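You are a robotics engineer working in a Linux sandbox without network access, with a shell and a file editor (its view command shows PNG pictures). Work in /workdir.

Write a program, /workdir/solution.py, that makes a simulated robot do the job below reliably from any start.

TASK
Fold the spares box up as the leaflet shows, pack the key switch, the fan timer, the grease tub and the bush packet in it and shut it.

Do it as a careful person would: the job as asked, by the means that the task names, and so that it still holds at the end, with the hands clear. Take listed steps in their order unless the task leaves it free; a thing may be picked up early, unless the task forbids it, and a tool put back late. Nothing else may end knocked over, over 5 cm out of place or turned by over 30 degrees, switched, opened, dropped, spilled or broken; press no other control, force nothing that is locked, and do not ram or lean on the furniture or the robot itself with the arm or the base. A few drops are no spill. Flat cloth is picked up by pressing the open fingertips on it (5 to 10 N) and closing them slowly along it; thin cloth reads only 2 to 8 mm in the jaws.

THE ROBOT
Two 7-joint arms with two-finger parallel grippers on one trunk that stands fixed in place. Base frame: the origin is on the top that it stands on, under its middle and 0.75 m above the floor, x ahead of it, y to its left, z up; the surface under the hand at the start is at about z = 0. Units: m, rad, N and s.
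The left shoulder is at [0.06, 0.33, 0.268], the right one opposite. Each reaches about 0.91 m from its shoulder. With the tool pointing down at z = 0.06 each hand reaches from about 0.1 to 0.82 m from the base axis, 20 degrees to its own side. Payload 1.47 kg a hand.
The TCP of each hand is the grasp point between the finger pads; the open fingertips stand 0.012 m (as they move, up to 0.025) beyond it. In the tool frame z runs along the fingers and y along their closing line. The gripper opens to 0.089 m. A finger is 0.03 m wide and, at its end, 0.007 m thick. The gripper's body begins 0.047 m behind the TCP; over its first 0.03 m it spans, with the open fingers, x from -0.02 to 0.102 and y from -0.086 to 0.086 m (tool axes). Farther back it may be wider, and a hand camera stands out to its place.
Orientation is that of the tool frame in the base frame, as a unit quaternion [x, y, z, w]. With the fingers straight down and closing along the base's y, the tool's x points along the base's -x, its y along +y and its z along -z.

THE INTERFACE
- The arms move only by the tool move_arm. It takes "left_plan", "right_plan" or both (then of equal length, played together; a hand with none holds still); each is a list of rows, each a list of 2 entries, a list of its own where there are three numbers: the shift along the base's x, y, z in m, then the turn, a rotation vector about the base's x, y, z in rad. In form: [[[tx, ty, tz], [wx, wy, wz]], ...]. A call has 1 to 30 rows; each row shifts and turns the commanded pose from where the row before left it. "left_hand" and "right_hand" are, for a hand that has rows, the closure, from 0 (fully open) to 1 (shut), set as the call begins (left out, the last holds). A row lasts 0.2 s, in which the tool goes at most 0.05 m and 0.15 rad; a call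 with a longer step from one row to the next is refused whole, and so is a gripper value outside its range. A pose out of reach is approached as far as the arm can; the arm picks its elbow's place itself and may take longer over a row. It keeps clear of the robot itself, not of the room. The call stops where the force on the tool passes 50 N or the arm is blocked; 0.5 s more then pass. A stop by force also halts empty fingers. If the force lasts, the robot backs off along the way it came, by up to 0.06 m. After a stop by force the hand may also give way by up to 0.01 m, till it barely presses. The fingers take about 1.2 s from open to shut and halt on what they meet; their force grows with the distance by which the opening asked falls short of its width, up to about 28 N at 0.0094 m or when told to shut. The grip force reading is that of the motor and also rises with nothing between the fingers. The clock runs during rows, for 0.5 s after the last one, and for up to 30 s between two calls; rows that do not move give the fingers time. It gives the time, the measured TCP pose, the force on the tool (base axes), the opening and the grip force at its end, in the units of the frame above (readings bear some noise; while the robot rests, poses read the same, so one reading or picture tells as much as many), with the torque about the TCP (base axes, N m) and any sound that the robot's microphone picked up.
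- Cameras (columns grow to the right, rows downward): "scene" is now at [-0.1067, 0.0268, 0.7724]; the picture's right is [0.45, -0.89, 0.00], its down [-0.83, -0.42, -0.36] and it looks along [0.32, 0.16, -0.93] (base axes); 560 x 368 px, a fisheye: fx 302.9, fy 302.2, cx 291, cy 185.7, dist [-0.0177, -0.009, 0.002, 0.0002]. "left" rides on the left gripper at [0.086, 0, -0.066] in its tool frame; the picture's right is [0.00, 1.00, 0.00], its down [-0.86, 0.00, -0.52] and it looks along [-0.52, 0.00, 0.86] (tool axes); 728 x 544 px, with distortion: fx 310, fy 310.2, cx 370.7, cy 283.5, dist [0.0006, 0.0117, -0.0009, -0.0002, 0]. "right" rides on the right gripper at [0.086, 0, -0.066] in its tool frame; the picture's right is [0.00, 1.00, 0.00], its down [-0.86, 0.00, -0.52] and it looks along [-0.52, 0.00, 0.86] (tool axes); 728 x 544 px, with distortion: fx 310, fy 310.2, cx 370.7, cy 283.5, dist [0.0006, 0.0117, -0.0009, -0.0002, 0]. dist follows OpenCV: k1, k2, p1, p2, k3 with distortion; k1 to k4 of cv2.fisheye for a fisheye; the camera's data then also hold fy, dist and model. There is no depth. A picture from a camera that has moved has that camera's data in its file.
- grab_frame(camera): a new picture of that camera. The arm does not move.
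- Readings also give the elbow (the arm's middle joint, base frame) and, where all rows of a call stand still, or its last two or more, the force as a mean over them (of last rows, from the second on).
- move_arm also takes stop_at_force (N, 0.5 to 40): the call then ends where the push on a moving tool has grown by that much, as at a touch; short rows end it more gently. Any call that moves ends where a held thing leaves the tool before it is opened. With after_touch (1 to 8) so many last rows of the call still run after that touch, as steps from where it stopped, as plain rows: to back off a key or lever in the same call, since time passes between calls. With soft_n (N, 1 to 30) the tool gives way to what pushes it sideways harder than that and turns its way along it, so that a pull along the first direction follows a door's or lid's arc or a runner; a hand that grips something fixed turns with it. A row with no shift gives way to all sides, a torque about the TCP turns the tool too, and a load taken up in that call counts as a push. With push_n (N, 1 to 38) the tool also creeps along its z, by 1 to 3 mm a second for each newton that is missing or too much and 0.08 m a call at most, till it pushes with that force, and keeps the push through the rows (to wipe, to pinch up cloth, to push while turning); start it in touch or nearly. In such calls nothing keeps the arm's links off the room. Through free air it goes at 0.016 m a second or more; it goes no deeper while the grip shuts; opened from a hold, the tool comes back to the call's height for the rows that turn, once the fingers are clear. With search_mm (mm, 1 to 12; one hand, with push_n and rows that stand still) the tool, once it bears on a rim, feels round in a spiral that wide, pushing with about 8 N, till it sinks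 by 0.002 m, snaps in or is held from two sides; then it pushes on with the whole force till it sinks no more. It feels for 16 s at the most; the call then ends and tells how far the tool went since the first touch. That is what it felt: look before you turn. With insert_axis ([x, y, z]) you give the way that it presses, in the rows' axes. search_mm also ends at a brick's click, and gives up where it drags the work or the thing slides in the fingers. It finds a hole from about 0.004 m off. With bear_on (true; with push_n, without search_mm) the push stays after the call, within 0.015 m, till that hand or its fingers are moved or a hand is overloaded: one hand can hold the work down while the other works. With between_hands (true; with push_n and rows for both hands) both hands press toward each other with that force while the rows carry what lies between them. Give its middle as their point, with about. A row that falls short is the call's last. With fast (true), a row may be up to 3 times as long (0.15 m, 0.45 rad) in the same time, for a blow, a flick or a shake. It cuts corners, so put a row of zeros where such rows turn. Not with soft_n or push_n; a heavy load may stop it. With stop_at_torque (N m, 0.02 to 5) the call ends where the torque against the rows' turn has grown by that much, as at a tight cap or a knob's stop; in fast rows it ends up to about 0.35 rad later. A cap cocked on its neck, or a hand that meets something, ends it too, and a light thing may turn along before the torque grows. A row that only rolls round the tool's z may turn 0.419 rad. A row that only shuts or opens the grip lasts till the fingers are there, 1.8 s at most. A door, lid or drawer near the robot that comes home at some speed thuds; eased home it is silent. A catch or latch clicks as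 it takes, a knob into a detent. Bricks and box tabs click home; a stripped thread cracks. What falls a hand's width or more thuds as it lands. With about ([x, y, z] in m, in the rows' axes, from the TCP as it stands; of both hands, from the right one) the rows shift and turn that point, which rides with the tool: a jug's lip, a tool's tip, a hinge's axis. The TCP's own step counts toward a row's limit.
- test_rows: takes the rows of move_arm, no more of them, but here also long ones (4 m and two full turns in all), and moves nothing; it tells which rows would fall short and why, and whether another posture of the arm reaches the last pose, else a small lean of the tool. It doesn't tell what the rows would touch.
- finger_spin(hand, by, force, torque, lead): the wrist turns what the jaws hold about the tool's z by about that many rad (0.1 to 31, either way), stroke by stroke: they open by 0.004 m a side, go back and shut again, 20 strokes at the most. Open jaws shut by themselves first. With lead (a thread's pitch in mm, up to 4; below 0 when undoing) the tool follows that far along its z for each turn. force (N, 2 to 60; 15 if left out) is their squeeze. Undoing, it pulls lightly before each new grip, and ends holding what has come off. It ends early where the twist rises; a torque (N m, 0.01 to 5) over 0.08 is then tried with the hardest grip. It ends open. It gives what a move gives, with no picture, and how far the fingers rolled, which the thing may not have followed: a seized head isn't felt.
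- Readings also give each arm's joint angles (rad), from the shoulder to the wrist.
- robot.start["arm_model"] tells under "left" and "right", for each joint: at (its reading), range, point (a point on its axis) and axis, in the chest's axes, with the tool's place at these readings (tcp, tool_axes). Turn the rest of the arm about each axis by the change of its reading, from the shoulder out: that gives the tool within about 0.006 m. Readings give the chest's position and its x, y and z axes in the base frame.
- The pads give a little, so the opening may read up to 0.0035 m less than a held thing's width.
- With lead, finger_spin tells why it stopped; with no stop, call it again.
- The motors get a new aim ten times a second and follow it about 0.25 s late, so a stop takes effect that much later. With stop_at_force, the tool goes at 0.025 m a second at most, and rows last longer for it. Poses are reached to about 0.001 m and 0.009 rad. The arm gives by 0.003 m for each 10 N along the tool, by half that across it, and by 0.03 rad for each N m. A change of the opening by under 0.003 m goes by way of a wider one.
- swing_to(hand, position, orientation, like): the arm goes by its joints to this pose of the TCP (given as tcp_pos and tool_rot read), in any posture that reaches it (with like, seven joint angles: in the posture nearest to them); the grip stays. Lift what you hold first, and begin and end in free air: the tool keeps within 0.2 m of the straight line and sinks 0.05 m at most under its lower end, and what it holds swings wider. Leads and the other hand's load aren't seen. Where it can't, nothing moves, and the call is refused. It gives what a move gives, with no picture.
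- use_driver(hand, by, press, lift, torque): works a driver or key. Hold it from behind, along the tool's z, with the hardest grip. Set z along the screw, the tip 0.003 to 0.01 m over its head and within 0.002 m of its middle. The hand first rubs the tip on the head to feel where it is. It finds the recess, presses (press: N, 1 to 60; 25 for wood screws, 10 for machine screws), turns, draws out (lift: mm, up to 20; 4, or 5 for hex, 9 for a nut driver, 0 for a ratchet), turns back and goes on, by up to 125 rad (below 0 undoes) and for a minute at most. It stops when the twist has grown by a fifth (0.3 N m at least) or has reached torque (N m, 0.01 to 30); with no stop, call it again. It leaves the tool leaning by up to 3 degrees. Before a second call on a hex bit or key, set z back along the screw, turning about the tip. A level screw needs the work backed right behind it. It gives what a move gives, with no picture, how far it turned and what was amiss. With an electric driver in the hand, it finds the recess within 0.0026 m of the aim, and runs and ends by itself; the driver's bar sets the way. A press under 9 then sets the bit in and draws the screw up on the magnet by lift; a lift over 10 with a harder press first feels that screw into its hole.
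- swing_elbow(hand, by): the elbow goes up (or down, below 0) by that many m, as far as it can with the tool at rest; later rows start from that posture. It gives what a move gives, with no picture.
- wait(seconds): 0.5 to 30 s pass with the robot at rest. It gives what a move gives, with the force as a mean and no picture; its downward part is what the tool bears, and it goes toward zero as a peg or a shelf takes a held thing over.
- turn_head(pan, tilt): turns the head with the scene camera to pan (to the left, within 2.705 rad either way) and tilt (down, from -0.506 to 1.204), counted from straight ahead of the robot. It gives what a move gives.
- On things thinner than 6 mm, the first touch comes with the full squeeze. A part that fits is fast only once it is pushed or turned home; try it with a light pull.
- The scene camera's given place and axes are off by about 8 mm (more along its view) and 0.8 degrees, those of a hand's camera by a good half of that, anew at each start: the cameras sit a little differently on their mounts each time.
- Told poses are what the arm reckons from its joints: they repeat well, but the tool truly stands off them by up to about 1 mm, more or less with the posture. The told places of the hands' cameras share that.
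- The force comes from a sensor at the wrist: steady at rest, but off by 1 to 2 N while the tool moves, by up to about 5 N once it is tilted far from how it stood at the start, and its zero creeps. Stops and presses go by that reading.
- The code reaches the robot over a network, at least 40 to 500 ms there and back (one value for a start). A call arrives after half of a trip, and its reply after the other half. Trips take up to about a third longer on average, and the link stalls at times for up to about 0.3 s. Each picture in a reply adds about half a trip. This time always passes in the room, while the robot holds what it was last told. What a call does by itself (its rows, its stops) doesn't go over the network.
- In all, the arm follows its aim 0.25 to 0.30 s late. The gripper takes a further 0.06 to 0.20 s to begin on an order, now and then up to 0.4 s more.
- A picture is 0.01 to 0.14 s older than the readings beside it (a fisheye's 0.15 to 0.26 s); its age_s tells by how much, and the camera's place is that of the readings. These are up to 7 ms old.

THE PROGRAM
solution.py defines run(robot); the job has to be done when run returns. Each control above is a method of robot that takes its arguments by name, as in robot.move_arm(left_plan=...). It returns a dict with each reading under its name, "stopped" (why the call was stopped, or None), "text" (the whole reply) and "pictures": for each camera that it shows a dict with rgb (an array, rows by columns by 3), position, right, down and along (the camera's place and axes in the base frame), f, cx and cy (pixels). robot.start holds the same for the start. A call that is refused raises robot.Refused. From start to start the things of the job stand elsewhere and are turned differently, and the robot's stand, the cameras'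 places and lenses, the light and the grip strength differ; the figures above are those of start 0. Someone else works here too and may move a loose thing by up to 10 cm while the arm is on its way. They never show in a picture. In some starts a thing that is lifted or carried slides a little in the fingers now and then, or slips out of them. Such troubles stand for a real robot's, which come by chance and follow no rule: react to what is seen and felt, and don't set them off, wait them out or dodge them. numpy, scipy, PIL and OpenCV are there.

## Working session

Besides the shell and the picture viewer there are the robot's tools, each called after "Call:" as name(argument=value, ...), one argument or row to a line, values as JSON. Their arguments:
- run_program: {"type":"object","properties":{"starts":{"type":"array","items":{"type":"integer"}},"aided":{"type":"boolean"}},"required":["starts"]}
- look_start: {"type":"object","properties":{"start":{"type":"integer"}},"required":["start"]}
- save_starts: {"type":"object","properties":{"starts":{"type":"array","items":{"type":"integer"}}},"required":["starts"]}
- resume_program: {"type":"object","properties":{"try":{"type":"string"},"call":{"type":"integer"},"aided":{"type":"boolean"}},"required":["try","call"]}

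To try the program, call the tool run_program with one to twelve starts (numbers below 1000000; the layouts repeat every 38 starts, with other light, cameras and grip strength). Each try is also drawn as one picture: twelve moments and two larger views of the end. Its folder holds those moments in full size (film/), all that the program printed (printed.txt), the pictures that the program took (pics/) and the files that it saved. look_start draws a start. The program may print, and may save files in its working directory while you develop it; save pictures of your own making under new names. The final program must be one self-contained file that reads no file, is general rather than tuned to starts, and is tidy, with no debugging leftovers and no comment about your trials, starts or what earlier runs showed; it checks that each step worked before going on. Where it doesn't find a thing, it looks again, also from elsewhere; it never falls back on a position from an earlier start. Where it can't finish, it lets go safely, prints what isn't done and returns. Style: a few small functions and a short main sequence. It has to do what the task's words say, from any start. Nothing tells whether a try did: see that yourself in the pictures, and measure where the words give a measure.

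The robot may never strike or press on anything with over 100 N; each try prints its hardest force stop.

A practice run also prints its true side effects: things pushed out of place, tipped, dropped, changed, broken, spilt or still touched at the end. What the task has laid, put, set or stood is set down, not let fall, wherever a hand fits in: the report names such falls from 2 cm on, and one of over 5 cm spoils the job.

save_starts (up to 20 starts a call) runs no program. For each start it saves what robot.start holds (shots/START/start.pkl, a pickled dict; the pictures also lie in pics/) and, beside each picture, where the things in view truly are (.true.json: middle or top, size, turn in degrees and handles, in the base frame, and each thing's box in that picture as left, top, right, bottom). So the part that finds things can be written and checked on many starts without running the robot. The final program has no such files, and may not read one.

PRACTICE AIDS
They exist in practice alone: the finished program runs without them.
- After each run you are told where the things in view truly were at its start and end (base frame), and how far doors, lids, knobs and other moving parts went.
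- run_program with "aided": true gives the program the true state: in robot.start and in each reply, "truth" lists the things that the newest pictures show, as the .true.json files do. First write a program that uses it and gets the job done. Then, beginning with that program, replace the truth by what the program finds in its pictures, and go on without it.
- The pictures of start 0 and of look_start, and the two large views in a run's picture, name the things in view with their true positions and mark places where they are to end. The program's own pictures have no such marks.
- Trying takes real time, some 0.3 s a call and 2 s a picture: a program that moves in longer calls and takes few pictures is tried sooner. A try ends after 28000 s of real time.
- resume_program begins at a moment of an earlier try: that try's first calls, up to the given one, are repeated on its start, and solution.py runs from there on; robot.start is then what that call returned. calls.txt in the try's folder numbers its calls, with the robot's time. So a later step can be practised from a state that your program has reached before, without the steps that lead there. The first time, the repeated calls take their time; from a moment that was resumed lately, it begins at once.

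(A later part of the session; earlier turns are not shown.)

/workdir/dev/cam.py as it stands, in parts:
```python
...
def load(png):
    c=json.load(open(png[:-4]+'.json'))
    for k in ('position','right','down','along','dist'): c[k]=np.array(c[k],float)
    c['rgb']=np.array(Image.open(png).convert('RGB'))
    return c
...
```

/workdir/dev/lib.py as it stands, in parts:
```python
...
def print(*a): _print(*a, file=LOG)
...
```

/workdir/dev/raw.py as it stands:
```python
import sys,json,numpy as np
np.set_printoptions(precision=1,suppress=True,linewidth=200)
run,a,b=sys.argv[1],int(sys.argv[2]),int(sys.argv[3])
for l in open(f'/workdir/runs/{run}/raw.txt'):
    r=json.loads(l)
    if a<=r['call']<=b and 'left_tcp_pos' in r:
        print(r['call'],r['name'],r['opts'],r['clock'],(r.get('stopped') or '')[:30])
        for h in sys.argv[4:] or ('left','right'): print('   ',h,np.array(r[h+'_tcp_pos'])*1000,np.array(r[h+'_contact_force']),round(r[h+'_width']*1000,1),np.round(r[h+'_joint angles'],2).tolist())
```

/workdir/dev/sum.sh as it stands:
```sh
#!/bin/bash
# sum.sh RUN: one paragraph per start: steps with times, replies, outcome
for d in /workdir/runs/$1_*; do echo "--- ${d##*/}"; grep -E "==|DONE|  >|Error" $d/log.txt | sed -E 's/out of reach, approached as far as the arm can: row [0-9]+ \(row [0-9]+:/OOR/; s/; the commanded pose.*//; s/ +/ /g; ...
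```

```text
truly, at the start (base frame, m): spares box middle [0.284, -0.212, 0.002], turned 164.0 degrees; key switch middle [0.261, 0.158, 0.022], turned -91.0 degrees; spares box inside top [0.283, -0.214, 0.003], turned 164.0 degrees; fan timer middle [0.351, 0.172, 0.024], turned -91.0 degrees; grease tub middle [0.355, 0.077, 0.022], turned -91.0 degrees; bush packet middle [0.264, 0.061, 0.019], turned -1.0 degrees; spares tray middle [0.31, 0.123, 0.007], turned -91.0 degrees; fan vane middle [0.442, -0.19, 0.655], turned 0.0 degrees; fan vane middle [0.442, -0.26, 0.655], turned 0.0 degrees; fan vane middle [0.442, -0.12, 0.655], turned 0.0 degrees; spares box inner wall middle [0.324, -0.072, 0.002], turned to 0.0 degrees (shut 90.0, open 0.0); rim cap middle [0.442, -0.33, 0.645], turned -90.0 degrees; spares box left side middle [0.389, -0.242, 0.002], turned to 0.0 degrees (shut 90.0, open 0.0); spares box front wall middle [0.31, -0.122, 0.002], turned to -0.0 degrees (shut 90.0, open 0.0); spares box left front ear middle [0.415, -0.149, 0.002], turned to -0.0 degrees (shut 90.0, open 0.0); box leaflet middle [0.574, -0.271, 0.133], turned -101.0 degrees
truly, at the end (base frame, m): spares box middle [0.353, -0.095, 0.002], turned 179.0 degrees; key switch middle [0.293, -0.105, 0.017], turned -94.0 degrees; spares box inside top [0.353, -0.096, 0.003], turned 179.0 degrees; fan timer middle [0.348, -0.132, 0.019], turned -92.0 degrees; grease tub middle [0.349, -0.075, 0.017], turned -78.0 degrees; bush packet middle [0.315, -0.001, 0.011], turned -4.0 degrees; spares box lid flap middle [0.349, -0.274, 0.148], turned to 77.2 degrees (shut 90.0, open 0.0); spares box lid middle [0.35, -0.242, 0.083], turned to 8.1 degrees (shut 90.0, open 0.0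); spares box right lid wing middle [0.267, -0.229, 0.096], turned to 85.8 degrees (shut 90.0, open 0.0); spares box left lid wing middle [0.433, -0.233, 0.096], turned to 86.6 degrees (shut 90.0, open 0.0); spares box wall top middle [0.355, -0.026, 0.047], turned to 84.9 degrees (shut 90.0, open 0.0); spares box inner wall middle [0.355, -0.03, 0.025], turned to 94.2 degrees (shut 90.0, open 0.0); spares box front wall middle [0.355, -0.023, 0.024], turned to 89.4 degrees (shut 90.0, open 0.0); spares box right front ear middle [0.296, -0.025, 0.025], turned to 89.6 degrees (shut 90.0, open 0.0); spares box left front ear middle [0.413, -0.027, 0.025], turned to 89.6 degrees (shut 90.0, open 0.0); spares box back wall middle [0.351, -0.183, 0.017], turned to 41.9 degrees (shut 90.0, open 0.0)
truly, parts that move: spares box inner wall turns from 90 (shut) to 0 (open) degrees: 0 at the start, 0 to 108.9 on the way, 94.2 at the end; spares box left side turns from 90 (shut) to 0 (open) degrees: 0 at the start, 0 to 146.7 on the way, 89 at the end; spares box front wall turns from 90 (shut) to 0 (open) degrees: -0 at the start, -0 to 92.2 on the way, 89.4 at the end; spares box left front ear turns from 90 (shut) to 0 (open) degrees: -0 at the start, -27.9 to 166 on the way, 89.6 at the end; spares box wall top turns from 90 (shut) to 0 (open) degrees: -0 at the start, -0.1 to 97.8 on the way, 84.9 at the end; spares box back wall turns from 90 (shut) to 0 (open) degrees: -0 at the start, -0.3 to 90.8 on the way, 41.9 at the end; spares box right side turns from 90 (shut) to 0 (open) degrees: 0 at the start, 0 to 144.2 on the way, 89 at the end; spares box left back ear turns from 90 (shut) to 0 (open) degrees: 0 at the start, -27.9 to 171.2 on the way, 97.5 at the end
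Stopped, as the bush packet could not be packed. Not done: pack it, shut it.

start 114: the program ran to its end; ended at 978 s after 528 calls; force stops 0; side effects: none; picture: runs/053_start114/film.png
truly, at the start (base frame, m): spares box middle [0.213, -0.179, 0.002], turned 167.0 degrees; key switch middle [0.248, 0.241, 0.022], turned -175.0 degrees; spares box inside top [0.213, -0.18, 0.003], turned 167.0 degrees; fan timer middle [0.271, 0.153, 0.024], turned -175.0 degrees; grease tub middle [0.176, 0.139, 0.022], turned -175.0 degrees; bush packet middle [0.152, 0.228, 0.019], turned -85.0 degrees; rim cap middle [0.442, 0.19, 0.645], turned -90.0 degrees; rim cap middle [0.442, 0.235, 0.645], turned -90.0 degrees; box leaflet middle [0.591, -0.155, 0.133], turned -86.0 degrees; spares box left front ear middle [0.341, -0.109, 0.002], turned to -0.0 degrees (shut 90.0, open 0.0); rim cap middle [0.442, 0.28, 0.645], turned -90.0 degrees; fan vane middle [0.442, -0.09, 0.655], turned 0.0 degrees; fan vane middle [0.442, 0.12, 0.655], turned 0.0 degrees; fan vane middle [0.442, -0.16, 0.655], turned 0.0 degrees; spares box left side middle [0.319, -0.203, 0.002], turned to 0.0 degrees (shut 90.0, open 0.0); fan vane middle [0.442, -0.02, 0.655], turned 0.0 degrees
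truly, at the end (base frame, m): spares box inside top [0.357, 0.003, 0.003], turned 180.0 degrees; spares box wall top middle [0.357, 0.073, 0.047], turned to 84.9 degrees (shut 90.0, open 0.0); spares box lid middle [0.357, -0.002, 0.046], turned to 93.2 degrees (shut 90.0, open 0.0); spares box lid flap middle [0.357, 0.065, 0.027], turned to 86.5 degrees (shut 90.0, open 0.0); spares box inner wall middle [0.357, 0.069, 0.025], turned to 94.1 degrees (shut 90.0, open 0.0); spares box front wall middle [0.357, 0.076, 0.024], turned to 89.4 degrees (shut 90.0, open 0.0); spares box back wall middle [0.356, -0.068, 0.024], turned to 87.5 degrees (shut 90.0, open 0.0); spares box left lid wing middle [0.439, 0.0, 0.029], turned to 87.6 degrees (shut 90.0, open 0.0); spares box right lid wing middle [0.274, 0.0, 0.029], turned to 87.6 degrees (shut 90.0, open 0.0); spares box left side middle [0.443, 0.004, 0.024], turned to 89.6 degrees (shut 90.0, open 0.0); spares box right side middle [0.27, 0.005, 0.024], turned to 89.5 degrees (shut 90.0, open 0.0); box leaflet middle [0.591, -0.155, 0.133], turned -86.0 degrees; spares tray middle [0.217, 0.188, 0.007], turned -175.0 degrees; rim cap middle [0.442, -0.23, 0.645], turned -90.0 degrees; fan vane middle [0.442, 0.05, 0.655], turned 0.0 degrees; fan vane middle [0.442, -0.16, 0.655], turned 0.0 degrees
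truly, parts that move: spares box left front ear turns from 90 (shut) to 0 (open) degrees: -0 at the start, -27.6 to 171.6 on the way, 89.6 at the end; spares box left side turns from 90 (shut) to 0 (open) degrees: 0 at the start, 0 to 146.1 on the way, 89.6 at the end; spares box front wall turns from 90 (shut) to 0 (open) degrees: -0 at the start, -0 to 91.8 on the way, 89.4 at the end; spares box wall top turns from 90 (shut) to 0 (open) degrees: -0 at the start, -0.1 to 97.7 on the way, 84.9 at the end; spares box inner wall turns from 90 (shut) to 0 (open) degrees: 0 at the start, 0 to 107.9 on the way, 94.1 at the end; spares box left back ear turns from 90 (shut) to 0 (open) degrees: 0 at the start, -27.5 to 165.7 on the way, 91.2 at the end; spares box right front ear turns from 90 (shut) to 0 (open) degrees: -0 at the start, -27.9 to 150.8 on the way, 89.6 at the end; spares box back wall turns from 90 (shut) to 0 (open) degrees: -0 at the start, -0.2 to 90.7 on the way, 87.5 at the end

start 115: the program ran to its end; ended at 957 s after 547 calls; force stops 0; side effects: none; picture: runs/053_start115/film.png
truly, at the start (base frame, m): spares box middle [0.203, 0.147, 0.002], turned 160.0 degrees; key switch middle [0.154, 0.594, 0.022], turned -81.0 degrees; spares box inside top [0.203, 0.145, 0.003], turned 160.0 degrees; fan timer middle [0.241, 0.622, 0.024], turned -81.0 degrees; grease tub middle [0.26, 0.529, 0.022], turned -81.0 degrees; bush packet middle [0.173, 0.499, 0.019], turned 9.0 degrees; box leaflet middle [0.58, 0.241, 0.133], turned -90.0 degrees; spares box left side middle [0.306, 0.11, 0.002], turned to 0.0 degrees (shut 90.0, open 0.0); spares box left front ear middle [0.339, 0.201, 0.002], turned to -0.0 degrees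 (shut 90.0, open 0.0); spares box left back ear middle [0.275, 0.022, 0.002], turned to 0.0 degrees (shut 90.0, open 0.0); spares tray middle [0.209, 0.567, 0.007], turned -81.0 degrees; spares box left lid wing middle [0.234, -0.062, 0.002], turned to 0.0 degrees (shut 90.0, open 0.0); spares box front wall middle [0.235, 0.235, 0.002], turned to -0.0 degrees (shut 90.0, open 0.0); spares box wall top middle [0.244, 0.26, 0.002], turned to -0.0 degrees (shut 90.0, open 0.0); spares box inner wall middle [0.252, 0.284, 0.002], turned to 0.0 degrees (shut 90.0, open 0.0); spares box back wall middle [0.172, 0.058, 0.002], turned to -0.0 degrees (shut 90.0, open 0.0)
truly, at the end (base frame, m): spares box inside top [0.353, 0.191, 0.003], turned 179.0 degrees; spares box wall top middle [0.355, 0.261, 0.047], turned to 86.2 degrees (shut 90.0, open 0.0); spares box lid middle [0.353, 0.187, 0.046], turned to 91.9 degrees (shut 90.0, open 0.0); spares box lid flap middle [0.355, 0.254, 0.027], turned to 88.0 degrees (shut 90.0, open 0.0); spares box inner wall middle [0.355, 0.258, 0.025], turned to 92.9 degrees (shut 90.0, open 0.0); spares box front wall middle [0.355, 0.265, 0.024], turned to 89.4 degrees (shut 90.0, open 0.0); spares box back wall middle [0.352, 0.121, 0.024], turned to 88.7 degrees (shut 90.0, open 0.0); spares box left lid wing middle [0.436, 0.188, 0.029], turned to 87.5 degrees (shut 90.0, open 0.0); spares box right lid wing middle [0.271, 0.191, 0.029], turned to 87.5 degrees (shut 90.0, open 0.0); spares box left side middle [0.44, 0.191, 0.024], turned to 89.2 degrees (shut 90.0, open 0.0); spares box right side middle [0.267, 0.195, 0.024], turned to 89.2 degrees (shut 90.0, open 0.0); box leaflet middle [0.58, 0.241, 0.133], turned -90.0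 degrees; blue work shorts middle [0.39, -0.255, 0.029], its own corners (two of the hem, then the upper outer ends) [[0.356, -0.301, 0.002], [0.452, -0.29, 0.001], [0.458, -0.295, 0.035], [0.391, -0.342, 0.001]], the middle of its top edge [0.479, -0.243, 0.055], 24% lying open; rim cap middle [0.442, 0.025, 0.645], turned -90.0 degrees; rim cap middle [0.442, 0.07, 0.645], turned -90.0 degrees; rim cap middle [0.442, -0.02, 0.645], turned -90.0 degrees
truly, parts that move: spares box left side turns from 90 (shut) to 0 (open) degrees: 0 at the start, 0 to 146.6 on the way, 89.2 at the end; spares box left front ear turns from 90 (shut) to 0 (open) degrees: -0 at the start, -27.9 to 166.2 on the way, 89.6 at the end; spares box left back ear turns from 90 (shut) to 0 (open) degrees: 0 at the start, -27.9 to 172 on the way, 95.3 at the end; spares box left lid wing turns from 90 (shut) to 0 (open) degrees: 0 at the start, -0.1 to 149.1 on the way, 87.5 at the end; spares box front wall turns from 90 (shut) to 0 (open) degrees: -0 at the start, -0 to 92 on the way, 89.4 at the end; spares box wall top turns from 90 (shut) to 0 (open) degrees: -0 at the start, -0.2 to 98.1 on the way, 86.2 at the end; spares box inner wall turns from 90 (shut) to 0 (open) degrees: 0 at the start, 0 to 108.8 on the way, 92.9 at the end; spares box back wall turns from 90 (shut) to 0 (open) degrees: -0 at the start, -0.8 to 90.8 on the way, 88.7 at the end

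start 119: the program ran to its end; ended at 1019 s after 557 calls; force stops 0; side effects: none; picture: runs/053_start119/film.png
truly, at the start (base frame, m): spares box middle [0.232, -0.152, 0.002], turned 97.0 degrees; key switch middle [0.275, 0.174, 0.022], turned 161.0 degrees; spares box inside top [0.231, -0.153, 0.003], turned 97.0 degrees; fan timer middle [0.26, 0.084, 0.024], turned 161.0 degrees; grease tub middle [0.168, 0.11, 0.022], turned 161.0 degrees; bush packet middle [0.181, 0.201, 0.019], turned -109.0 degrees; box leaflet middle [0.601, -0.04, 0.133], turned -85.0 degrees; spares box inner wall middle [0.377, -0.135, 0.002], turned to 0.0 degrees (shut 90.0, open 0.0); spares box wall top middle [0.352, -0.138, 0.002], turned to -0.0 degrees (shut 90.0, open 0.0); spares box front wall middle [0.326, -0.141, 0.002], turned to -0.0 degrees (shut 90.0, open 0.0); spares box right front ear middle [0.315, -0.032, 0.002], turned to -0.0 degrees (shut 90.0, open 0.0); rim cap middle [0.442, 0.235, 0.645], turned -90.0 degrees; rim cap middle [0.442, 0.19, 0.645], turned -90.0 degrees; rim cap middle [0.442, 0.28, 0.645], turned -90.0 degrees; spares box left front ear middle [0.342, -0.249, 0.002], turned to -0.0 degrees (shut 90.0, open 0.0); fan vane middle [0.442, 0.12, 0.655], turned 0.0 degrees
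truly, at the end (base frame, m): spares box inside top [0.36, -0.087, 0.003], turned 178.0 degrees; spares box wall top middle [0.362, -0.017, 0.047], turned to 84.5 degrees (shut 90.0, open 0.0); spares box lid middle [0.36, -0.092, 0.045], turned to 93.5 degrees (shut 90.0, open 0.0); spares box lid flap middle [0.362, -0.025, 0.025], turned to 86.2 degrees (shut 90.0, open 0.0); spares box inner wall middle [0.362, -0.021, 0.025], turned to 94.5 degrees (shut 90.0, open 0.0); spares box front wall middle [0.363, -0.013, 0.024], turned to 89.4 degrees (shut 90.0, open 0.0); spares box back wall middle [0.358, -0.158, 0.024], turned to 87.9 degrees (shut 90.0, open 0.0); spares box right lid wing middle [0.278, -0.087, 0.028], turned to 87.6 degrees (shut 90.0, open 0.0); spares box left lid wing middle [0.443, -0.092, 0.028], turned to 87.6 degrees (shut 90.0, open 0.0); spares box right side middle [0.274, -0.083, 0.024], turned to 89.6 degrees (shut 90.0, open 0.0); spares box left side middle [0.447, -0.088, 0.024], turned to 89.8 degrees (shut 90.0, open 0.0); box leaflet middle [0.601, -0.04, 0.133], turned -85.0 degrees; spares tray middle [0.225, 0.138, 0.007], turned 161.0 degrees; blue work shorts middle [0.391, -0.555, 0.029], its own corners (two of the hem, then the upper outer ends) [[0.356, -0.601, 0.002], [0.453, -0.59, 0.001], [0.458, -0.596, 0.035], [0.391, -0.642, 0.001]], the middle of its top edge [0.479, -0.543, 0.055], 24% lying open; rim cap middle [0.442, -0.23, 0.645], turned -90.0 degrees; rim cap middle [0.442, -0.275, 0.645], turned -90.0 degrees
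truly, parts that move: spares box inner wall turns from 90 (shut) to 0 (open) degrees: 0 at the start, 0 to 108.5 on the way, 94.5 at the end; spares box wall top turns from 90 (shut) to 0 (open) degrees: -0 at the start, -0.1 to 98 on the way, 84.5 at the end; spares box front wall turns from 90 (shut) to 0 (open) degrees: -0 at the start, -0 to 91.6 on the way, 89.4 at the end; spares box right front ear turns from 90 (shut) to 0 (open) degrees: -0 at the start, -24.5 to 150.2 on the way, 89.6 at the end; spares box left front ear turns from 90 (shut) to 0 (open) degrees: -0 at the start, -27.9 to 167.1 on the way, 89.6 at the end; spares box right side turns from 90 (shut) to 0 (open) degrees: 0 at the start, 0 to 144.9 on the way, 89.6 at the end; spares box left side turns from 90 (shut) to 0 (open) degrees: 0 at the start, 0 to 146.8 on the way, 89.8 at the end; spares box back wall turns from 90 (shut) to 0 (open) degrees: -0 at the start, -0.2 to 90.8 on the way, 87.9 at the end

start 121: the program ran to its end; ended at 1005 s after 544 calls; force stops 0; side effects: none; picture: runs/053_start121/film.png
truly, at the start (base frame, m): spares box middle [0.192, -0.145, 0.002], turned -100.0 degrees; key switch middle [0.311, 0.335, 0.022], turned -163.0 degrees; spares box inside top [0.193, -0.145, 0.003], turned -100.0 degrees; fan timer middle [0.351, 0.253, 0.024], turned -163.0 degrees; grease tub middle [0.262, 0.221, 0.022], turned -163.0 degrees; bush packet middle [0.219, 0.302, 0.019], turned -73.0 degrees; box leaflet middle [0.607, -0.035, 0.133], turned -92.0 degrees; spares box left lid wing middle [0.392, -0.08, 0.002], turned to 0.0 degrees (shut 90.0, open 0.0); spares box left back ear middle [0.303, -0.054, 0.002], turned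 to 0.0 degrees (shut 90.0, open 0.0); spares tray middle [0.292, 0.277, 0.007], turned -163.0 degrees; spares box lid flap middle [0.456, -0.191, 0.002], turned to 0.0 degrees (shut 90.0, open 0.0); spares box lid middle [0.372, -0.177, 0.002], turned to 0.0 degrees (shut 90.0, open 0.0); rim cap middle [0.442, 0.28, 0.645], turned -90.0 degrees; spares box back wall middle [0.285, -0.161, 0.002], turned to -0.0 degrees (shut 90.0, open 0.0); rim cap middle [0.442, 0.235, 0.645], turned -90.0 degrees; spares box left side middle [0.211, -0.038, 0.002], turned to 0.0 degrees (shut 90.0, open 0.0)
truly, at the end (base frame, m): spares box inside top [0.35, 0.059, 0.003], turned 180.0 degrees; spares box wall top middle [0.35, 0.129, 0.047], turned to 86.8 degrees (shut 90.0, open 0.0); spares box lid middle [0.35, 0.054, 0.046], turned to 92.9 degrees (shut 90.0, open 0.0); spares box lid flap middle [0.35, 0.121, 0.027], turned to 86.8 degrees (shut 90.0, open 0.0); spares box inner wall middle [0.35, 0.125, 0.025], turned to 92.3 degrees (shut 90.0, open 0.0); spares box front wall middle [0.35, 0.132, 0.024], turned to 89.4 degrees (shut 90.0, open 0.0); spares box back wall middle [0.35, -0.012, 0.024], turned to 87.9 degrees (shut 90.0, open 0.0); spares box right lid wing middle [0.267, 0.057, 0.029], turned to 87.5 degrees (shut 90.0, open 0.0); spares box left lid wing middle [0.432, 0.056, 0.029], turned to 88.0 degrees (shut 90.0, open 0.0); spares box right side middle [0.263, 0.061, 0.024], turned to 89.4 degrees (shut 90.0, open 0.0); spares box left side middle [0.437, 0.06, 0.024], turned to 89.6 degrees (shut 90.0, open 0.0); spares tray middle [0.292, 0.277, 0.007], turned -163.0 degrees; box leaflet middle [0.607, -0.035, 0.133], turned -92.0 degrees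; rim cap middle [0.442, 0.19, 0.645], turned -90.0 degrees; fan vane middle [0.442, -0.09, 0.655], turned 0.0 degrees; fan vane middle [0.442, 0.12, 0.655], turned 0.0 degrees
truly, parts that move: spares box left lid wing turns from 90 (shut) to 0 (open) degrees: 0 at the start, 0 to 150.8 on the way, 88 at the end; spares box left back ear turns from 90 (shut) to 0 (open) degrees: 0 at the start, -28.3 to 171.9 on the way, 94.1 at the end; spares box lid flap turns from 90 (shut) to 0 (open) degrees: 0 at the start, 0 to 135.4 on the way, 86.8 at the end; spares box lid turns from 90 (shut) to 0 (open) degrees: 0 at the start, -0.2 to 92.9 on the way, 92.9 at the end; spares box back wall turns from 90 (shut) to 0 (open) degrees: -0 at the start, -0.2 to 90.9 on the way, 87.9 at the end; spares box left side turns from 90 (shut) to 0 (open) degrees: 0 at the start, 0 to 146.9 on the way, 89.6 at the end; spares box left front ear turns from 90 (shut) to 0 (open) degrees: -0 at the start, -28.3 to 168.5 on the way, 89.6 at the end; spares box front wall turns from 90 (shut) to 0 (open) degrees: -0 at the start, -0 to 92 on the way, 89.4 at the end

start 124: the program ran to its end; ended at 985 s after 516 calls; force stops 0; side effects: none; picture: runs/053_start124/film.png
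truly, at the start (base frame, m): spares box middle [0.173, -0.137, 0.002], turned -145.0 degrees; key switch middle [0.261, 0.187, 0.022], turned -56.0 degrees; spares box inside top [0.174, -0.138, 0.003], turned -145.0 degrees; fan timer middle [0.327, 0.25, 0.024], turned -56.0 degrees; grease tub middle [0.385, 0.175, 0.022], turned -56.0 degrees; bush packet middle [0.32, 0.11, 0.019], turned 34.0 degrees; box leaflet middle [0.607, -0.133, 0.133], turned -87.0 degrees; spares box left back ear middle [0.316, -0.151, 0.002], turned to 0.0 degrees (shut 90.0, open 0.0); spares tray middle [0.322, 0.187, 0.007], turned -56.0 degrees; spares box left side middle [0.263, -0.074, 0.002], turned to 0.0 degrees (shut 90.0, open 0.0); spares box left lid wing middle [0.361, -0.232, 0.002], turned to 0.0 degrees (shut 90.0, open 0.0); spares box left front ear middle [0.207, 0.005, 0.002], turned to -0.0 degrees (shut 90.0, open 0.0); rim cap middle [0.442, 0.28, 0.645], turned -90.0 degrees; rim cap middle [0.442, 0.235, 0.645], turned -90.0 degrees; rim cap middle [0.442, 0.19, 0.645], turned -90.0 degrees; spares box back wall middle [0.227, -0.214, 0.002], turned to -0.0 degrees (shut 90.0, open 0.0)
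truly, at the end (base frame, m): spares box inside top [0.356, -0.043, 0.003], turned 180.0 degrees; spares box wall top middle [0.357, 0.027, 0.047], turned to 84.7 degrees (shut 90.0, open 0.0); spares box lid middle [0.356, -0.047, 0.043], turned to 93.5 degrees (shut 90.0, open 0.0); spares box inner wall middle [0.357, 0.023, 0.025], turned to 94.4 degrees (shut 90.0, open 0.0); spares box front wall middle [0.357, 0.03, 0.024], turned to 89.4 degrees (shut 90.0, open 0.0); spares box lid flap middle [0.357, 0.019, 0.022], turned to 86.5 degrees (shut 90.0, open 0.0); spares box back wall middle [0.356, -0.114, 0.024], turned to 89.2 degrees (shut 90.0, open 0.0); spares box right lid wing middle [0.274, -0.045, 0.026], turned to 87.6 degrees (shut 90.0, open 0.0); spares box left lid wing middle [0.439, -0.046, 0.026], turned to 87.6 degrees (shut 90.0, open 0.0); spares box right side middle [0.27, -0.042, 0.024], turned to 89.5 degrees (shut 90.0, open 0.0); spares box left side middle [0.443, -0.042, 0.024], turned to 89.8 degrees (shut 90.0, open 0.0); spares tray middle [0.322, 0.187, 0.007], turned -56.0 degrees; box leaflet middle [0.607, -0.133, 0.133], turned -87.0 degrees; rim cap middle [0.442, -0.23, 0.645], turned -90.0 degrees; rim cap middle [0.442, -0.275, 0.645], turned -90.0 degrees; fan vane middle [0.442, -0.02, 0.655], turned 0.0 degrees
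truly, parts that move: spares box left back ear turns from 90 (shut) to 0 (open) degrees: 0 at the start, -27.9 to 169.9 on the way, 96.3 at the end; spares box left side turns from 90 (shut) to 0 (open) degrees: 0 at the start, -0.1 to 146.7 on the way, 89.8 at the end; spares box left lid wing turns from 90 (shut) to 0 (open) degrees: 0 at the start, 0 to 148.2 on the way, 87.6 at the end; spares box left front ear turns from 90 (shut) to 0 (open) degrees: -0 at the start, -27.9 to 166.5 on the way, 89.6 at the end; spares box back wall turns from 90 (shut) to 0 (open) degrees: -0 at the start, -0.2 to 90.8 on the way, 89.2 at the end; spares box front wall turns from 90 (shut) to 0 (open) degrees: -0 at the start, -0 to 92.4 on the way, 89.4 at the end; spares box wall top turns from 90 (shut) to 0 (open) degrees: -0 at the start, -0.1 to 97.9 on the way, 84.7 at the end; spares box inner wall turns from 90 (shut) to 0 (open) degrees: 0 at the start, 0 to 107.2 on the way, 94.4 at the end
```

```bash
cd /workdir; cp -r src /tmp/src_053; bash dev/sum.sh 053 "push|pressed|touch" 1300 | sed -E 's/ t=[0-9]+//g; s/\[[0-9]+\] ([a-z])/\1/g; s/> stop \(left hand\): the held thing left the tool/LEFT/g'
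```

```text
--- 053_start109
far side|near side|near back ear|far back ear|far front ear|near front ear|front wall|[247] > heard: click, click|far wing|tuck|near wing|back wall|back wall|key switch|fan timer|grease tub|bush packet|lid|[533] DONE|
--- 053_start111
far side|near side|near back ear|far back ear|far front ear|near front ear|front wall|[258] > heard: click, click|far wing|tuck|near wing|back wall|back wall|key switch|fan timer|grease tub|bush packet|lid|[529] DONE|
--- 053_start112
far side|near side|near back ear|far back ear|far front ear|near front ear|front wall|[257] > heard: click, click|far wing|tuck|near wing|back wall|back wall|key switch|fan timer|grease tub|bush packet|[493] LEFT|bush packet|lid|[556] DONE|
--- 053_start113
far side|near side|near back ear|far back ear|far front ear|near front ear|front wall|[259] LEFT|[260] LEFT|[263] LEFT|[272] > heard: click, click|far wing|tuck|near wing|back wall|back wall|key switch|[432] > left hand OOR the arm would meet the robot's body; short by 0.028 m and 0.035 rad)|[433] > left hand OOR the arm would meet the robot's body; short by 0.027 m and 0.0 rad)|[434] > left hand OOR the arm would meet the robot's body; short by 0.026 m and 0.0 rad)|[434] NOT DONE a hand did not get to its place|[435] > left hand OOR the arm would meet the robot's body; short by 0.02 m and 0.0 rad)|[436] > left hand OOR the arm would meet the robot's body; short by 0.042 m and 0.0 rad)|[437] > left hand OOR the arm would meet the robot's body; short by 0.042 m and 0.0 rad)|
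--- 053_start114
far side|near side|near back ear|far back ear|far front ear|near front ear|front wall|[250] > heard: click, click|far wing|tuck|near wing|back wall|back wall|key switch|fan timer|grease tub|bush packet|lid|[528] DONE|
--- 053_start115
far side|near side|near back ear|near back ear|far back ear|far front ear|near front ear|front wall|[248] LEFT|[257] > heard: click, click|far wing|tuck|near wing|back wall|back wall|key switch|fan timer|grease tub|bush packet|lid|[547] DONE|
--- 053_start119
far side|near side|near back ear|far back ear|far front ear|near front ear|near front ear|front wall|[281] > heard: click, click|far wing|tuck|near wing|back wall|back wall|key switch|fan timer|grease tub|bush packet|lid|[557] DONE|
--- 053_start121
far side|near side|near back ear|far back ear|far front ear|near front ear|front wall|[251] LEFT|[262] > heard: click, click|far wing|tuck|near wing|back wall|back wall|key switch|fan timer|grease tub|bush packet|lid|[544] DONE|
--- 053_start124
far side|near side|near back ear|far back ear|far front ear|near front ear|front wall|[245] > heard: click, click|far wing|tuck|near wing|back wall|back wall|key switch|fan timer|grease tub|bush packet|lid|[516] DONE|
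--- 053_start132
far side|near side|near back ear|far back ear|far front ear|near front ear|front wall|[256] > heard: click, click|far wing|tuck|near wing|near wing|back wall|back wall|key switch|fan timer|grease tub|bush packet|lid|[550] DONE|
--- 053_start135
[25] > stop (right hand): F passed its limit at 50 N (the readings are from after the stop)|[36] > stop (right hand): F passed its limit at 50 N (the readings are from after the stop)|far side|near side|near back ear|near back ear|far back ear|far front ear|near front ear|front wall|[266] LEFT|[267] LEFT|[270] LEFT|[273] > heard: click, click|far wing|tuck|near wing|back wall|back wall|key switch|key switch|fan timer|grease tub|bush packet|key switch|lid|[603] DONE|
--- 053_start144
far side|near side|near back ear|far back ear|far front ear|near front ear|front wall|[238] > heard: click, click|far wing|tuck|near wing|back wall|back wall|key switch|fan timer|grease tub|bush packet|[465] LEFT|bush packet|bush packet|bush packet|bush packet|bush packet|bush packet|bush packet|[586] NOT DONE the bush packet could not be packed|
```

```bash
cd /workdir; awk '/== key switch/{c++} c>=1' runs/053_start113/log.txt | cut -c1-150; python3 dev/raw.py 053_start113 426 434 left; echo; awk '/== bush packet/{c++} c>=1' runs/053_start144/log.txt | grep -v "fit q" | cut -c1-150 | head -70; awk '/== key switch/{c++} c>=1' runs/053_start135/log.txt | grep -v "fit q" | cut -c1-150 | head -24
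```

```text
[424] == key switch t=783
[428]   thing [104. 416.  75.] 33.1
[431]   thing [ 52. 396.  20.] 33.9
[432]   > left hand out of reach, approached as far as the arm can: row 16 (row 16: the arm would meet the robot's body; short by 0.028 m and 0.035 ra
[433]   > left hand out of reach, approached as far as the arm can: row 14 (row 14: the arm would meet the robot's body; short by 0.027 m and 0.0 rad)
[434]   > left hand out of reach, approached as far as the arm can: row 14 (row 14: the arm would meet the robot's body; short by 0.026 m and 0.0 rad)
[434] NOT DONE a hand did not get to its place
[435]   > left hand out of reach, approached as far as the arm can: row 1 (row 1: the arm would meet the robot's body; short by 0.02 m and 0.0 rad)
[436]   > left hand out of reach, approached as far as the arm can: row 1 (row 1: the arm would meet the robot's body; short by 0.042 m and 0.0 rad)
[437]   > left hand out of reach, approached as far as the arm can: row 1 (row 1: the arm would meet the robot's body; short by 0.042 m and 0.0 rad)
426 move_arm {} 796.1 
    left [230.8 647.4 249.2] [ 0.5  0.4 -0.3] 0.0 [0.01, -0.67, -0.89, 2.33, -0.52, 1.31, 0.46]
427 swing_to {'hand': 'left', 'position': [0.23097888291359867, 0.6472108222475975, 0.249], 'orientation': [0.858624502573729, 0.5126050756479265, 3.1388008255945997e-17, 5.257558743732028e-17], 'like': [-1.076432124919542, 0, 0, 2.5, 0, 0.8, -0.0]} 798.2 
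    left [231.3 647.6 248.7] [ 0.3  0.2 -0.1] 0.0 [-1.06, -0.38, -0.02, 2.36, -0.0, 1.17, 0.0]
429 move_arm {'left_hand': 0.4606741573033708} 802.2 
    left [108.5 424.6 151.8] [ 0.7  0.6 -0.2] 48.0 [-1.09, -0.92, -0.0, 2.94, -0.0, 1.55, 0.22]
430 move_arm {} 803.1 
    left [108.3 424.4 151.6] [ 1.2  0.1 -0.2] 48.0 [-1.09, -0.91, -0.02, 2.94, -0.01, 1.55, 0.21]
432 move_arm {'left_hand': 0.4606741573033708} 807.4 
    left [ 62.4 436.3 150.7] [ 1.   0.4 -0.2] 48.0 [-1.14, -0.85, -0.46, 2.88, -0.2, 1.58, -0.95]
433 move_arm {'left_hand': 0.4606741573033708} 810.8 
    left [ 50.7 434.7 150.2] [ 0.8  0.6 -0.3] 48.0 [-1.16, -0.86, -0.51, 2.88, -0.23, 1.6, -1.0]
434 move_arm {'left_hand': 0.4606741573033708} 814.2 
    left [ 47.9 434.3 150.4] [ 0.8  0.2 -0.3] 48.0 [-1.14, -0.86, -0.54, 2.88, -0.25, 1.61, -1.0]

[453] == bush packet t=818
[456]   thing [272.  60. 175.] 54.5
[459]   thing [264.  60.   0.] 76.4
[461]   still 100.0
[461]   truly bush packet along/across [0. 1.] yaw -1.0 z [0.008, 0.03] tilt 0 age 0
[462] down [264.  60.  14.   0.   0.  -0.] 13.9 [ 0.4  0.7 -0.8]
[463] grip 36.0 [ 0.4  0.6 -0.6]
[465]   > stopped in row 9 (left hand): the held thing left the tool; the commanded pose is now the measured one
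[465] carried 0.0 [ 0.6  0.5 -0.8] [343.8 -32.8  72.   49.5   0.2  -0.3]
[472]   truly bush packet along/across [104.4  91.3] yaw 85.1 z [0.0, 0.022] tilt 0 age 0
[472] == bush packet t=847
[476]   thing [312.   0.  10.] 71.9
[479]   thing [320.   0. 160.] 61.1
[482]   thing [316.  -4.   0.] 82.1
[485]   thing [320.  -4.   0.] 79.6
[487]   still 68.2
[487]   truly bush packet along/across [-5.  2.] yaw -6.0 z [0.0, 0.022] tilt 0 age 0
[488] down [320.  -4.   9.   0.   0.  -0.] 47.7 [0.2 1.5 1.2]
[493]   truly bush packet along/across [104.1  91.5] yaw 85.0 z [0.0, 0.022] tilt 0 age 0
[493] == bush packet t=876
[496]   thing [320.   4. 175.] 73.8
[499]   thing [320.  -4. 170.] 78.3
[501]   still 82.7
[501]   truly bush packet along/across [-5.3  1.1] yaw 4.0 z [0.0, 0.022] tilt 0 age 0
[502] down [320.  -4.   9. -10.   0.  -0.] 38.7 [ 0.2  0.6 -0.6]
[507]   truly bush packet along/across [102.8  91.2] yaw 87.5 z [0.0, 0.022] tilt 0 age 0
[507] == bush packet t=896
[510]   thing [316.   0.   0.] 69.9
[513]   thing [320.   0. 170.] 83.2
[515]   still 77.2
[515]   truly bush packet along/across [-4.8 -1.9] yaw 6.0 z [0.0, 0.022] tilt 0 age 0
[516] down [320.   0.   9. -10.   0.  -0.] 47.9 [0.4 0.4 0.5]
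[522]   truly bush packet along/across [103.3  91.6] yaw 87.6 z [0.0, 0.022] tilt 0 age 0
[522] == bush packet t=917
[526]   thing [316.   4. 170.] 65.1
[529]   thing [316.   0.   0.] 82.9
[531]   still 65.9
[534]   thing [320.   0. 170.] 79.6
[536]   still 76.3
[536]   truly bush packet along/across [-4.8 -1.9] yaw 6.0 z [0.0, 0.022] tilt 0 age 0
[537] down [320.   0.   9. -10.   0.  -0.] 45.4 [0.4 1.3 0.8]
[542]   truly bush packet along/across [102.7  91.2] yaw 87.5 z [0.0, 0.022] tilt 0 age 0
[542] == bush packet t=945
[545]   thing [320.   0.   0.] 89.3
[548]   thing [320.   0. 170.] 78.1
[550]   still 77.0
[550]   truly bush packet along/across [-4.8 -1.9] yaw 6.0 z [0.0, 0.022] tilt 0 age 0
[551] down [320.   0.   9. -10.   0.  -0.] 47.7 [0.1 0.3 0.8]
[556]   truly bush packet along/across [103.1  91.3] yaw 87.6 z [0.0, 0.022] tilt 0 age 0
[556] == bush packet t=964
[559]   thing [320.   0.   0.] 85.3
[562]   thing [320.   0. 170.] 77.3
[564]   still 81.3
[564]   truly bush packet along/across [-4.8 -1.9] yaw 6.0 z [0.0, 0.022] tilt 0 age 0
[565] down [320.   0.   9. -10.   0.  -0.] 45.8 [0.4 1.4 1.2]
[571]   truly bush packet along/across [102.7  91.3] yaw 87.5 z [0.0, 0.022] tilt 0 age 0
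[571] == bush packet t=985
[575]   thing [316.   4. 170.] 65.1
[578]   thing [316.   0. 170.] 83.7
[580]   still 80.7
[580]   truly bush packet along/across [-0.8 -1.2] yaw 6.0 z [0.0, 0.022] tilt 0 age 0
[581] down [316.   0.   9. -10.   0.  -0.] 47.9 [0.5 0.5 0.5]
[586]   truly bush packet along/across [103.6  91.3] yaw 87.6 z [0.0, 0.022] tilt 0 age 0
[586] NOT DONE the bush packet could not be packed
[428] == key switch t=873
[432]   thing [236. 580.  10.] 64.6
[435]   thing [240. 580.  10.] 62.4
[437]   still 0.0
[440]   thing [220. 528.  20.] 82.2
[443]   thing [220. 528.  20.] 89.6
[445]   still 81.6
[445]   truly key switch along/across [1.6 1.5] yaw 3.0 z [0.008, 0.036] tilt 0 age 0
[446] down [220. 528.  14.  20.   0.   0.] 27.3 [-0.5 -0.4  1.7]
[452]   truly key switch along/across [340.6  79.5] yaw -66.5 z [0.008, 0.036] tilt 0 age 0
[452] == key switch t=918
[456]   thing [220. 528.  20.] 87.1
[459]   thing [220. 528.  20.] 88.8
[461]   still 82.4
[461]   truly key switch along/across [1.6 1.5] yaw 3.0 z [0.008, 0.036] tilt 0 age 0
[462] down [220. 528.  14.  20.   0.   0.] 28.8 [-0.7 -0.1  2.1]
[468]   truly key switch along/across [340.2  79.2] yaw -66.5 z [0.008, 0.036] tilt 0 age 0
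[468] == fan timer t=947
[472]   thing [264. 492.  85.] 77.0
[475]   thing [264. 492.  85.] 74.7
[477]   still 59.4
[480]   thing [264. 492.  85.] 78.0
[482]   still 60.1
[485]   thing [264. 492.  85.] 77.0
```

View /workdir/runs/053_start144/film.png

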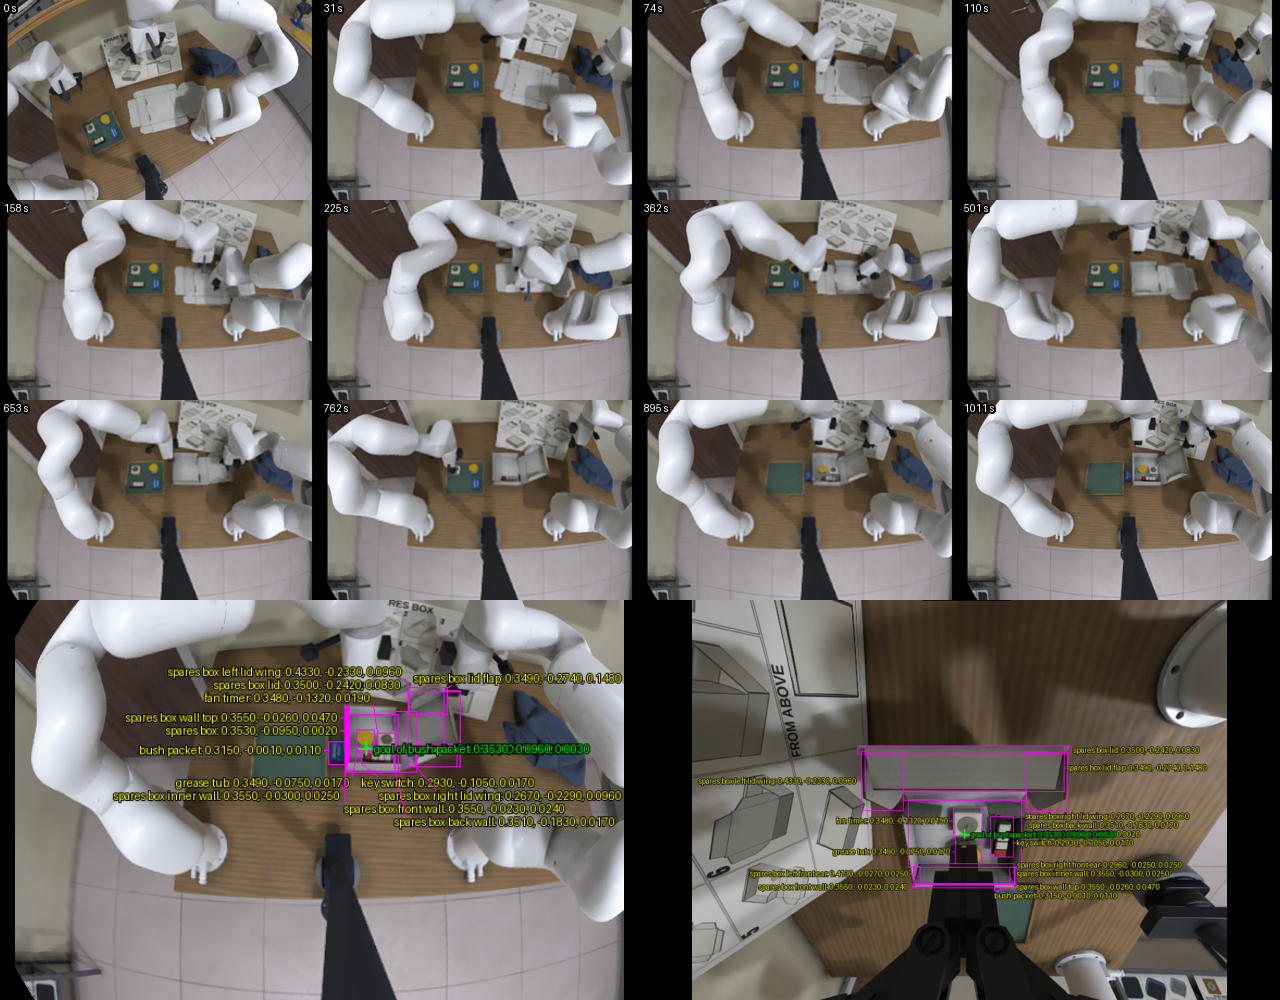

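```bash
cd /workdir; python3 - <<'E'
import json,glob
f=sorted(glob.glob('shots/0/pics/*scene*.true.json'))[0]
d=json.load(open(f))
for t in (d if isinstance(d,list) else d.get('things',d)):
    if t['name'] in('key switch','fan timer','grease tub','bush packet','spares tray'): print(t)
E
ls runs/053_start113/pics | grep png | tail -4; cat dev/mont.py; cat dev/cam.py | head -20; grep survey runs/053_start113/log.txt
```

```text
{'name': 'key switch', 'centre': [0.248, 0.241, 0.022], 'size': [0.084, 0.026, 0.028], 'yaw': -175.0, 'tilt': 0, 'foot_top_z': [0.008, 0.036], 'box': [268, 134, 287, 161]}
{'name': 'fan timer', 'centre': [0.271, 0.153, 0.024], 'size': [0.044, 0.044, 0.032], 'yaw': -175.0, 'tilt': 0, 'foot_top_z': [0.008, 0.04], 'box': [300, 143, 319, 163]}
{'name': 'grease tub', 'centre': [0.176, 0.139, 0.022], 'size': [0.046, 0.046, 0.028], 'yaw': -175.0, 'tilt': 0, 'foot_top_z': [0.008, 0.036], 'box': [291, 172, 309, 191]}
{'name': 'bush packet', 'centre': [0.152, 0.228, 0.019], 'size': [0.056, 0.036, 0.022], 'yaw': -85.0, 'tilt': 0, 'foot_top_z': [0.008, 0.03], 'box': [253, 167, 277, 187]}
{'name': 'spares tray', 'centre': [0.217, 0.188, 0.007], 'size': [0.2, 0.2, 0.013], 'yaw': -175.0, 'tilt': 0, 'foot_top_z': [0.0, 0.013], 'box': [243, 125, 335, 210]}
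473_left.png
474_right.png
479_left.png
482_left.png
import sys
from PIL import Image, ImageDraw
def mont(files, out, cols=2, rot=0, scale=1.0, crop=None):
    ims=[Image.open(f).convert('RGB') for f in files]
    if crop: ims=[i.crop(crop) for i in ims]
    if rot: ims=[i.rotate(rot) for i in ims]
    ims=[i.resize((int(i.width*scale),int(i.height*scale)),Image.LANCZOS) for i in ims]
    w=max(i.width for i in ims); h=max(i.height for i in ims)
    W=Image.new('RGB',(w*cols,h*((len(ims)+cols-1)//cols)))
    for k,i in enumerate(ims):
        ImageDraw.Draw(i).text((3,3),files[k].split('/')[-1],fill=(255,255,0))
        W.paste(i,((k%cols)*w,(k//cols)*h))
    W.save(out)
if __name__=='__main__':
    mont(sys.argv[5:],sys.argv[1],int(sys.argv[2]),int(sys.argv[3]),float(sys.argv[4]))
import json, numpy as np, cv2
from PIL import Image
def load(png):
    c=json.load(open(png[:-4]+'.json'))
    for k in ('position','right','down','along','dist'): c[k]=np.array(c[k],float)
    c['rgb']=np.array(Image.open(png).convert('RGB'))
    return c
def project(c,P):
    d=np.asarray(P,float)-c['position']
    x,y,z=d@c['right'],d@c['down'],d@c['along']
    k=c['dist']
    if c['model']=='fisheye':
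        r=np.hypot(x,y)+1e-12; t=np.arctan2(r,z); t2=t*t
        s=t*(1+t2*(k[0]+t2*(k[1]+t2*(k[2]+t2*k[3]))))/r
        a,b=x*s,y*s
    else:
        z=np.maximum(z,1e-4)
        x,y=x/z,y/z; r2=x*x+y*y; s=1+r2*(k[0]+r2*(k[1]+r2*k[4]))
        a=x*s+2*k[2]*x*y+k[3]*(r2+2*x*x); b=y*s+k[2]*(r2+2*y*y)+2*k[3]*x*y
    return np.stack([c['f']*a+c['cx'],c['fy']*b+c['cy']],-1)
[18] survey [172. 120. 150.] [174. 121. 150.] [212. 612.  44.]
```

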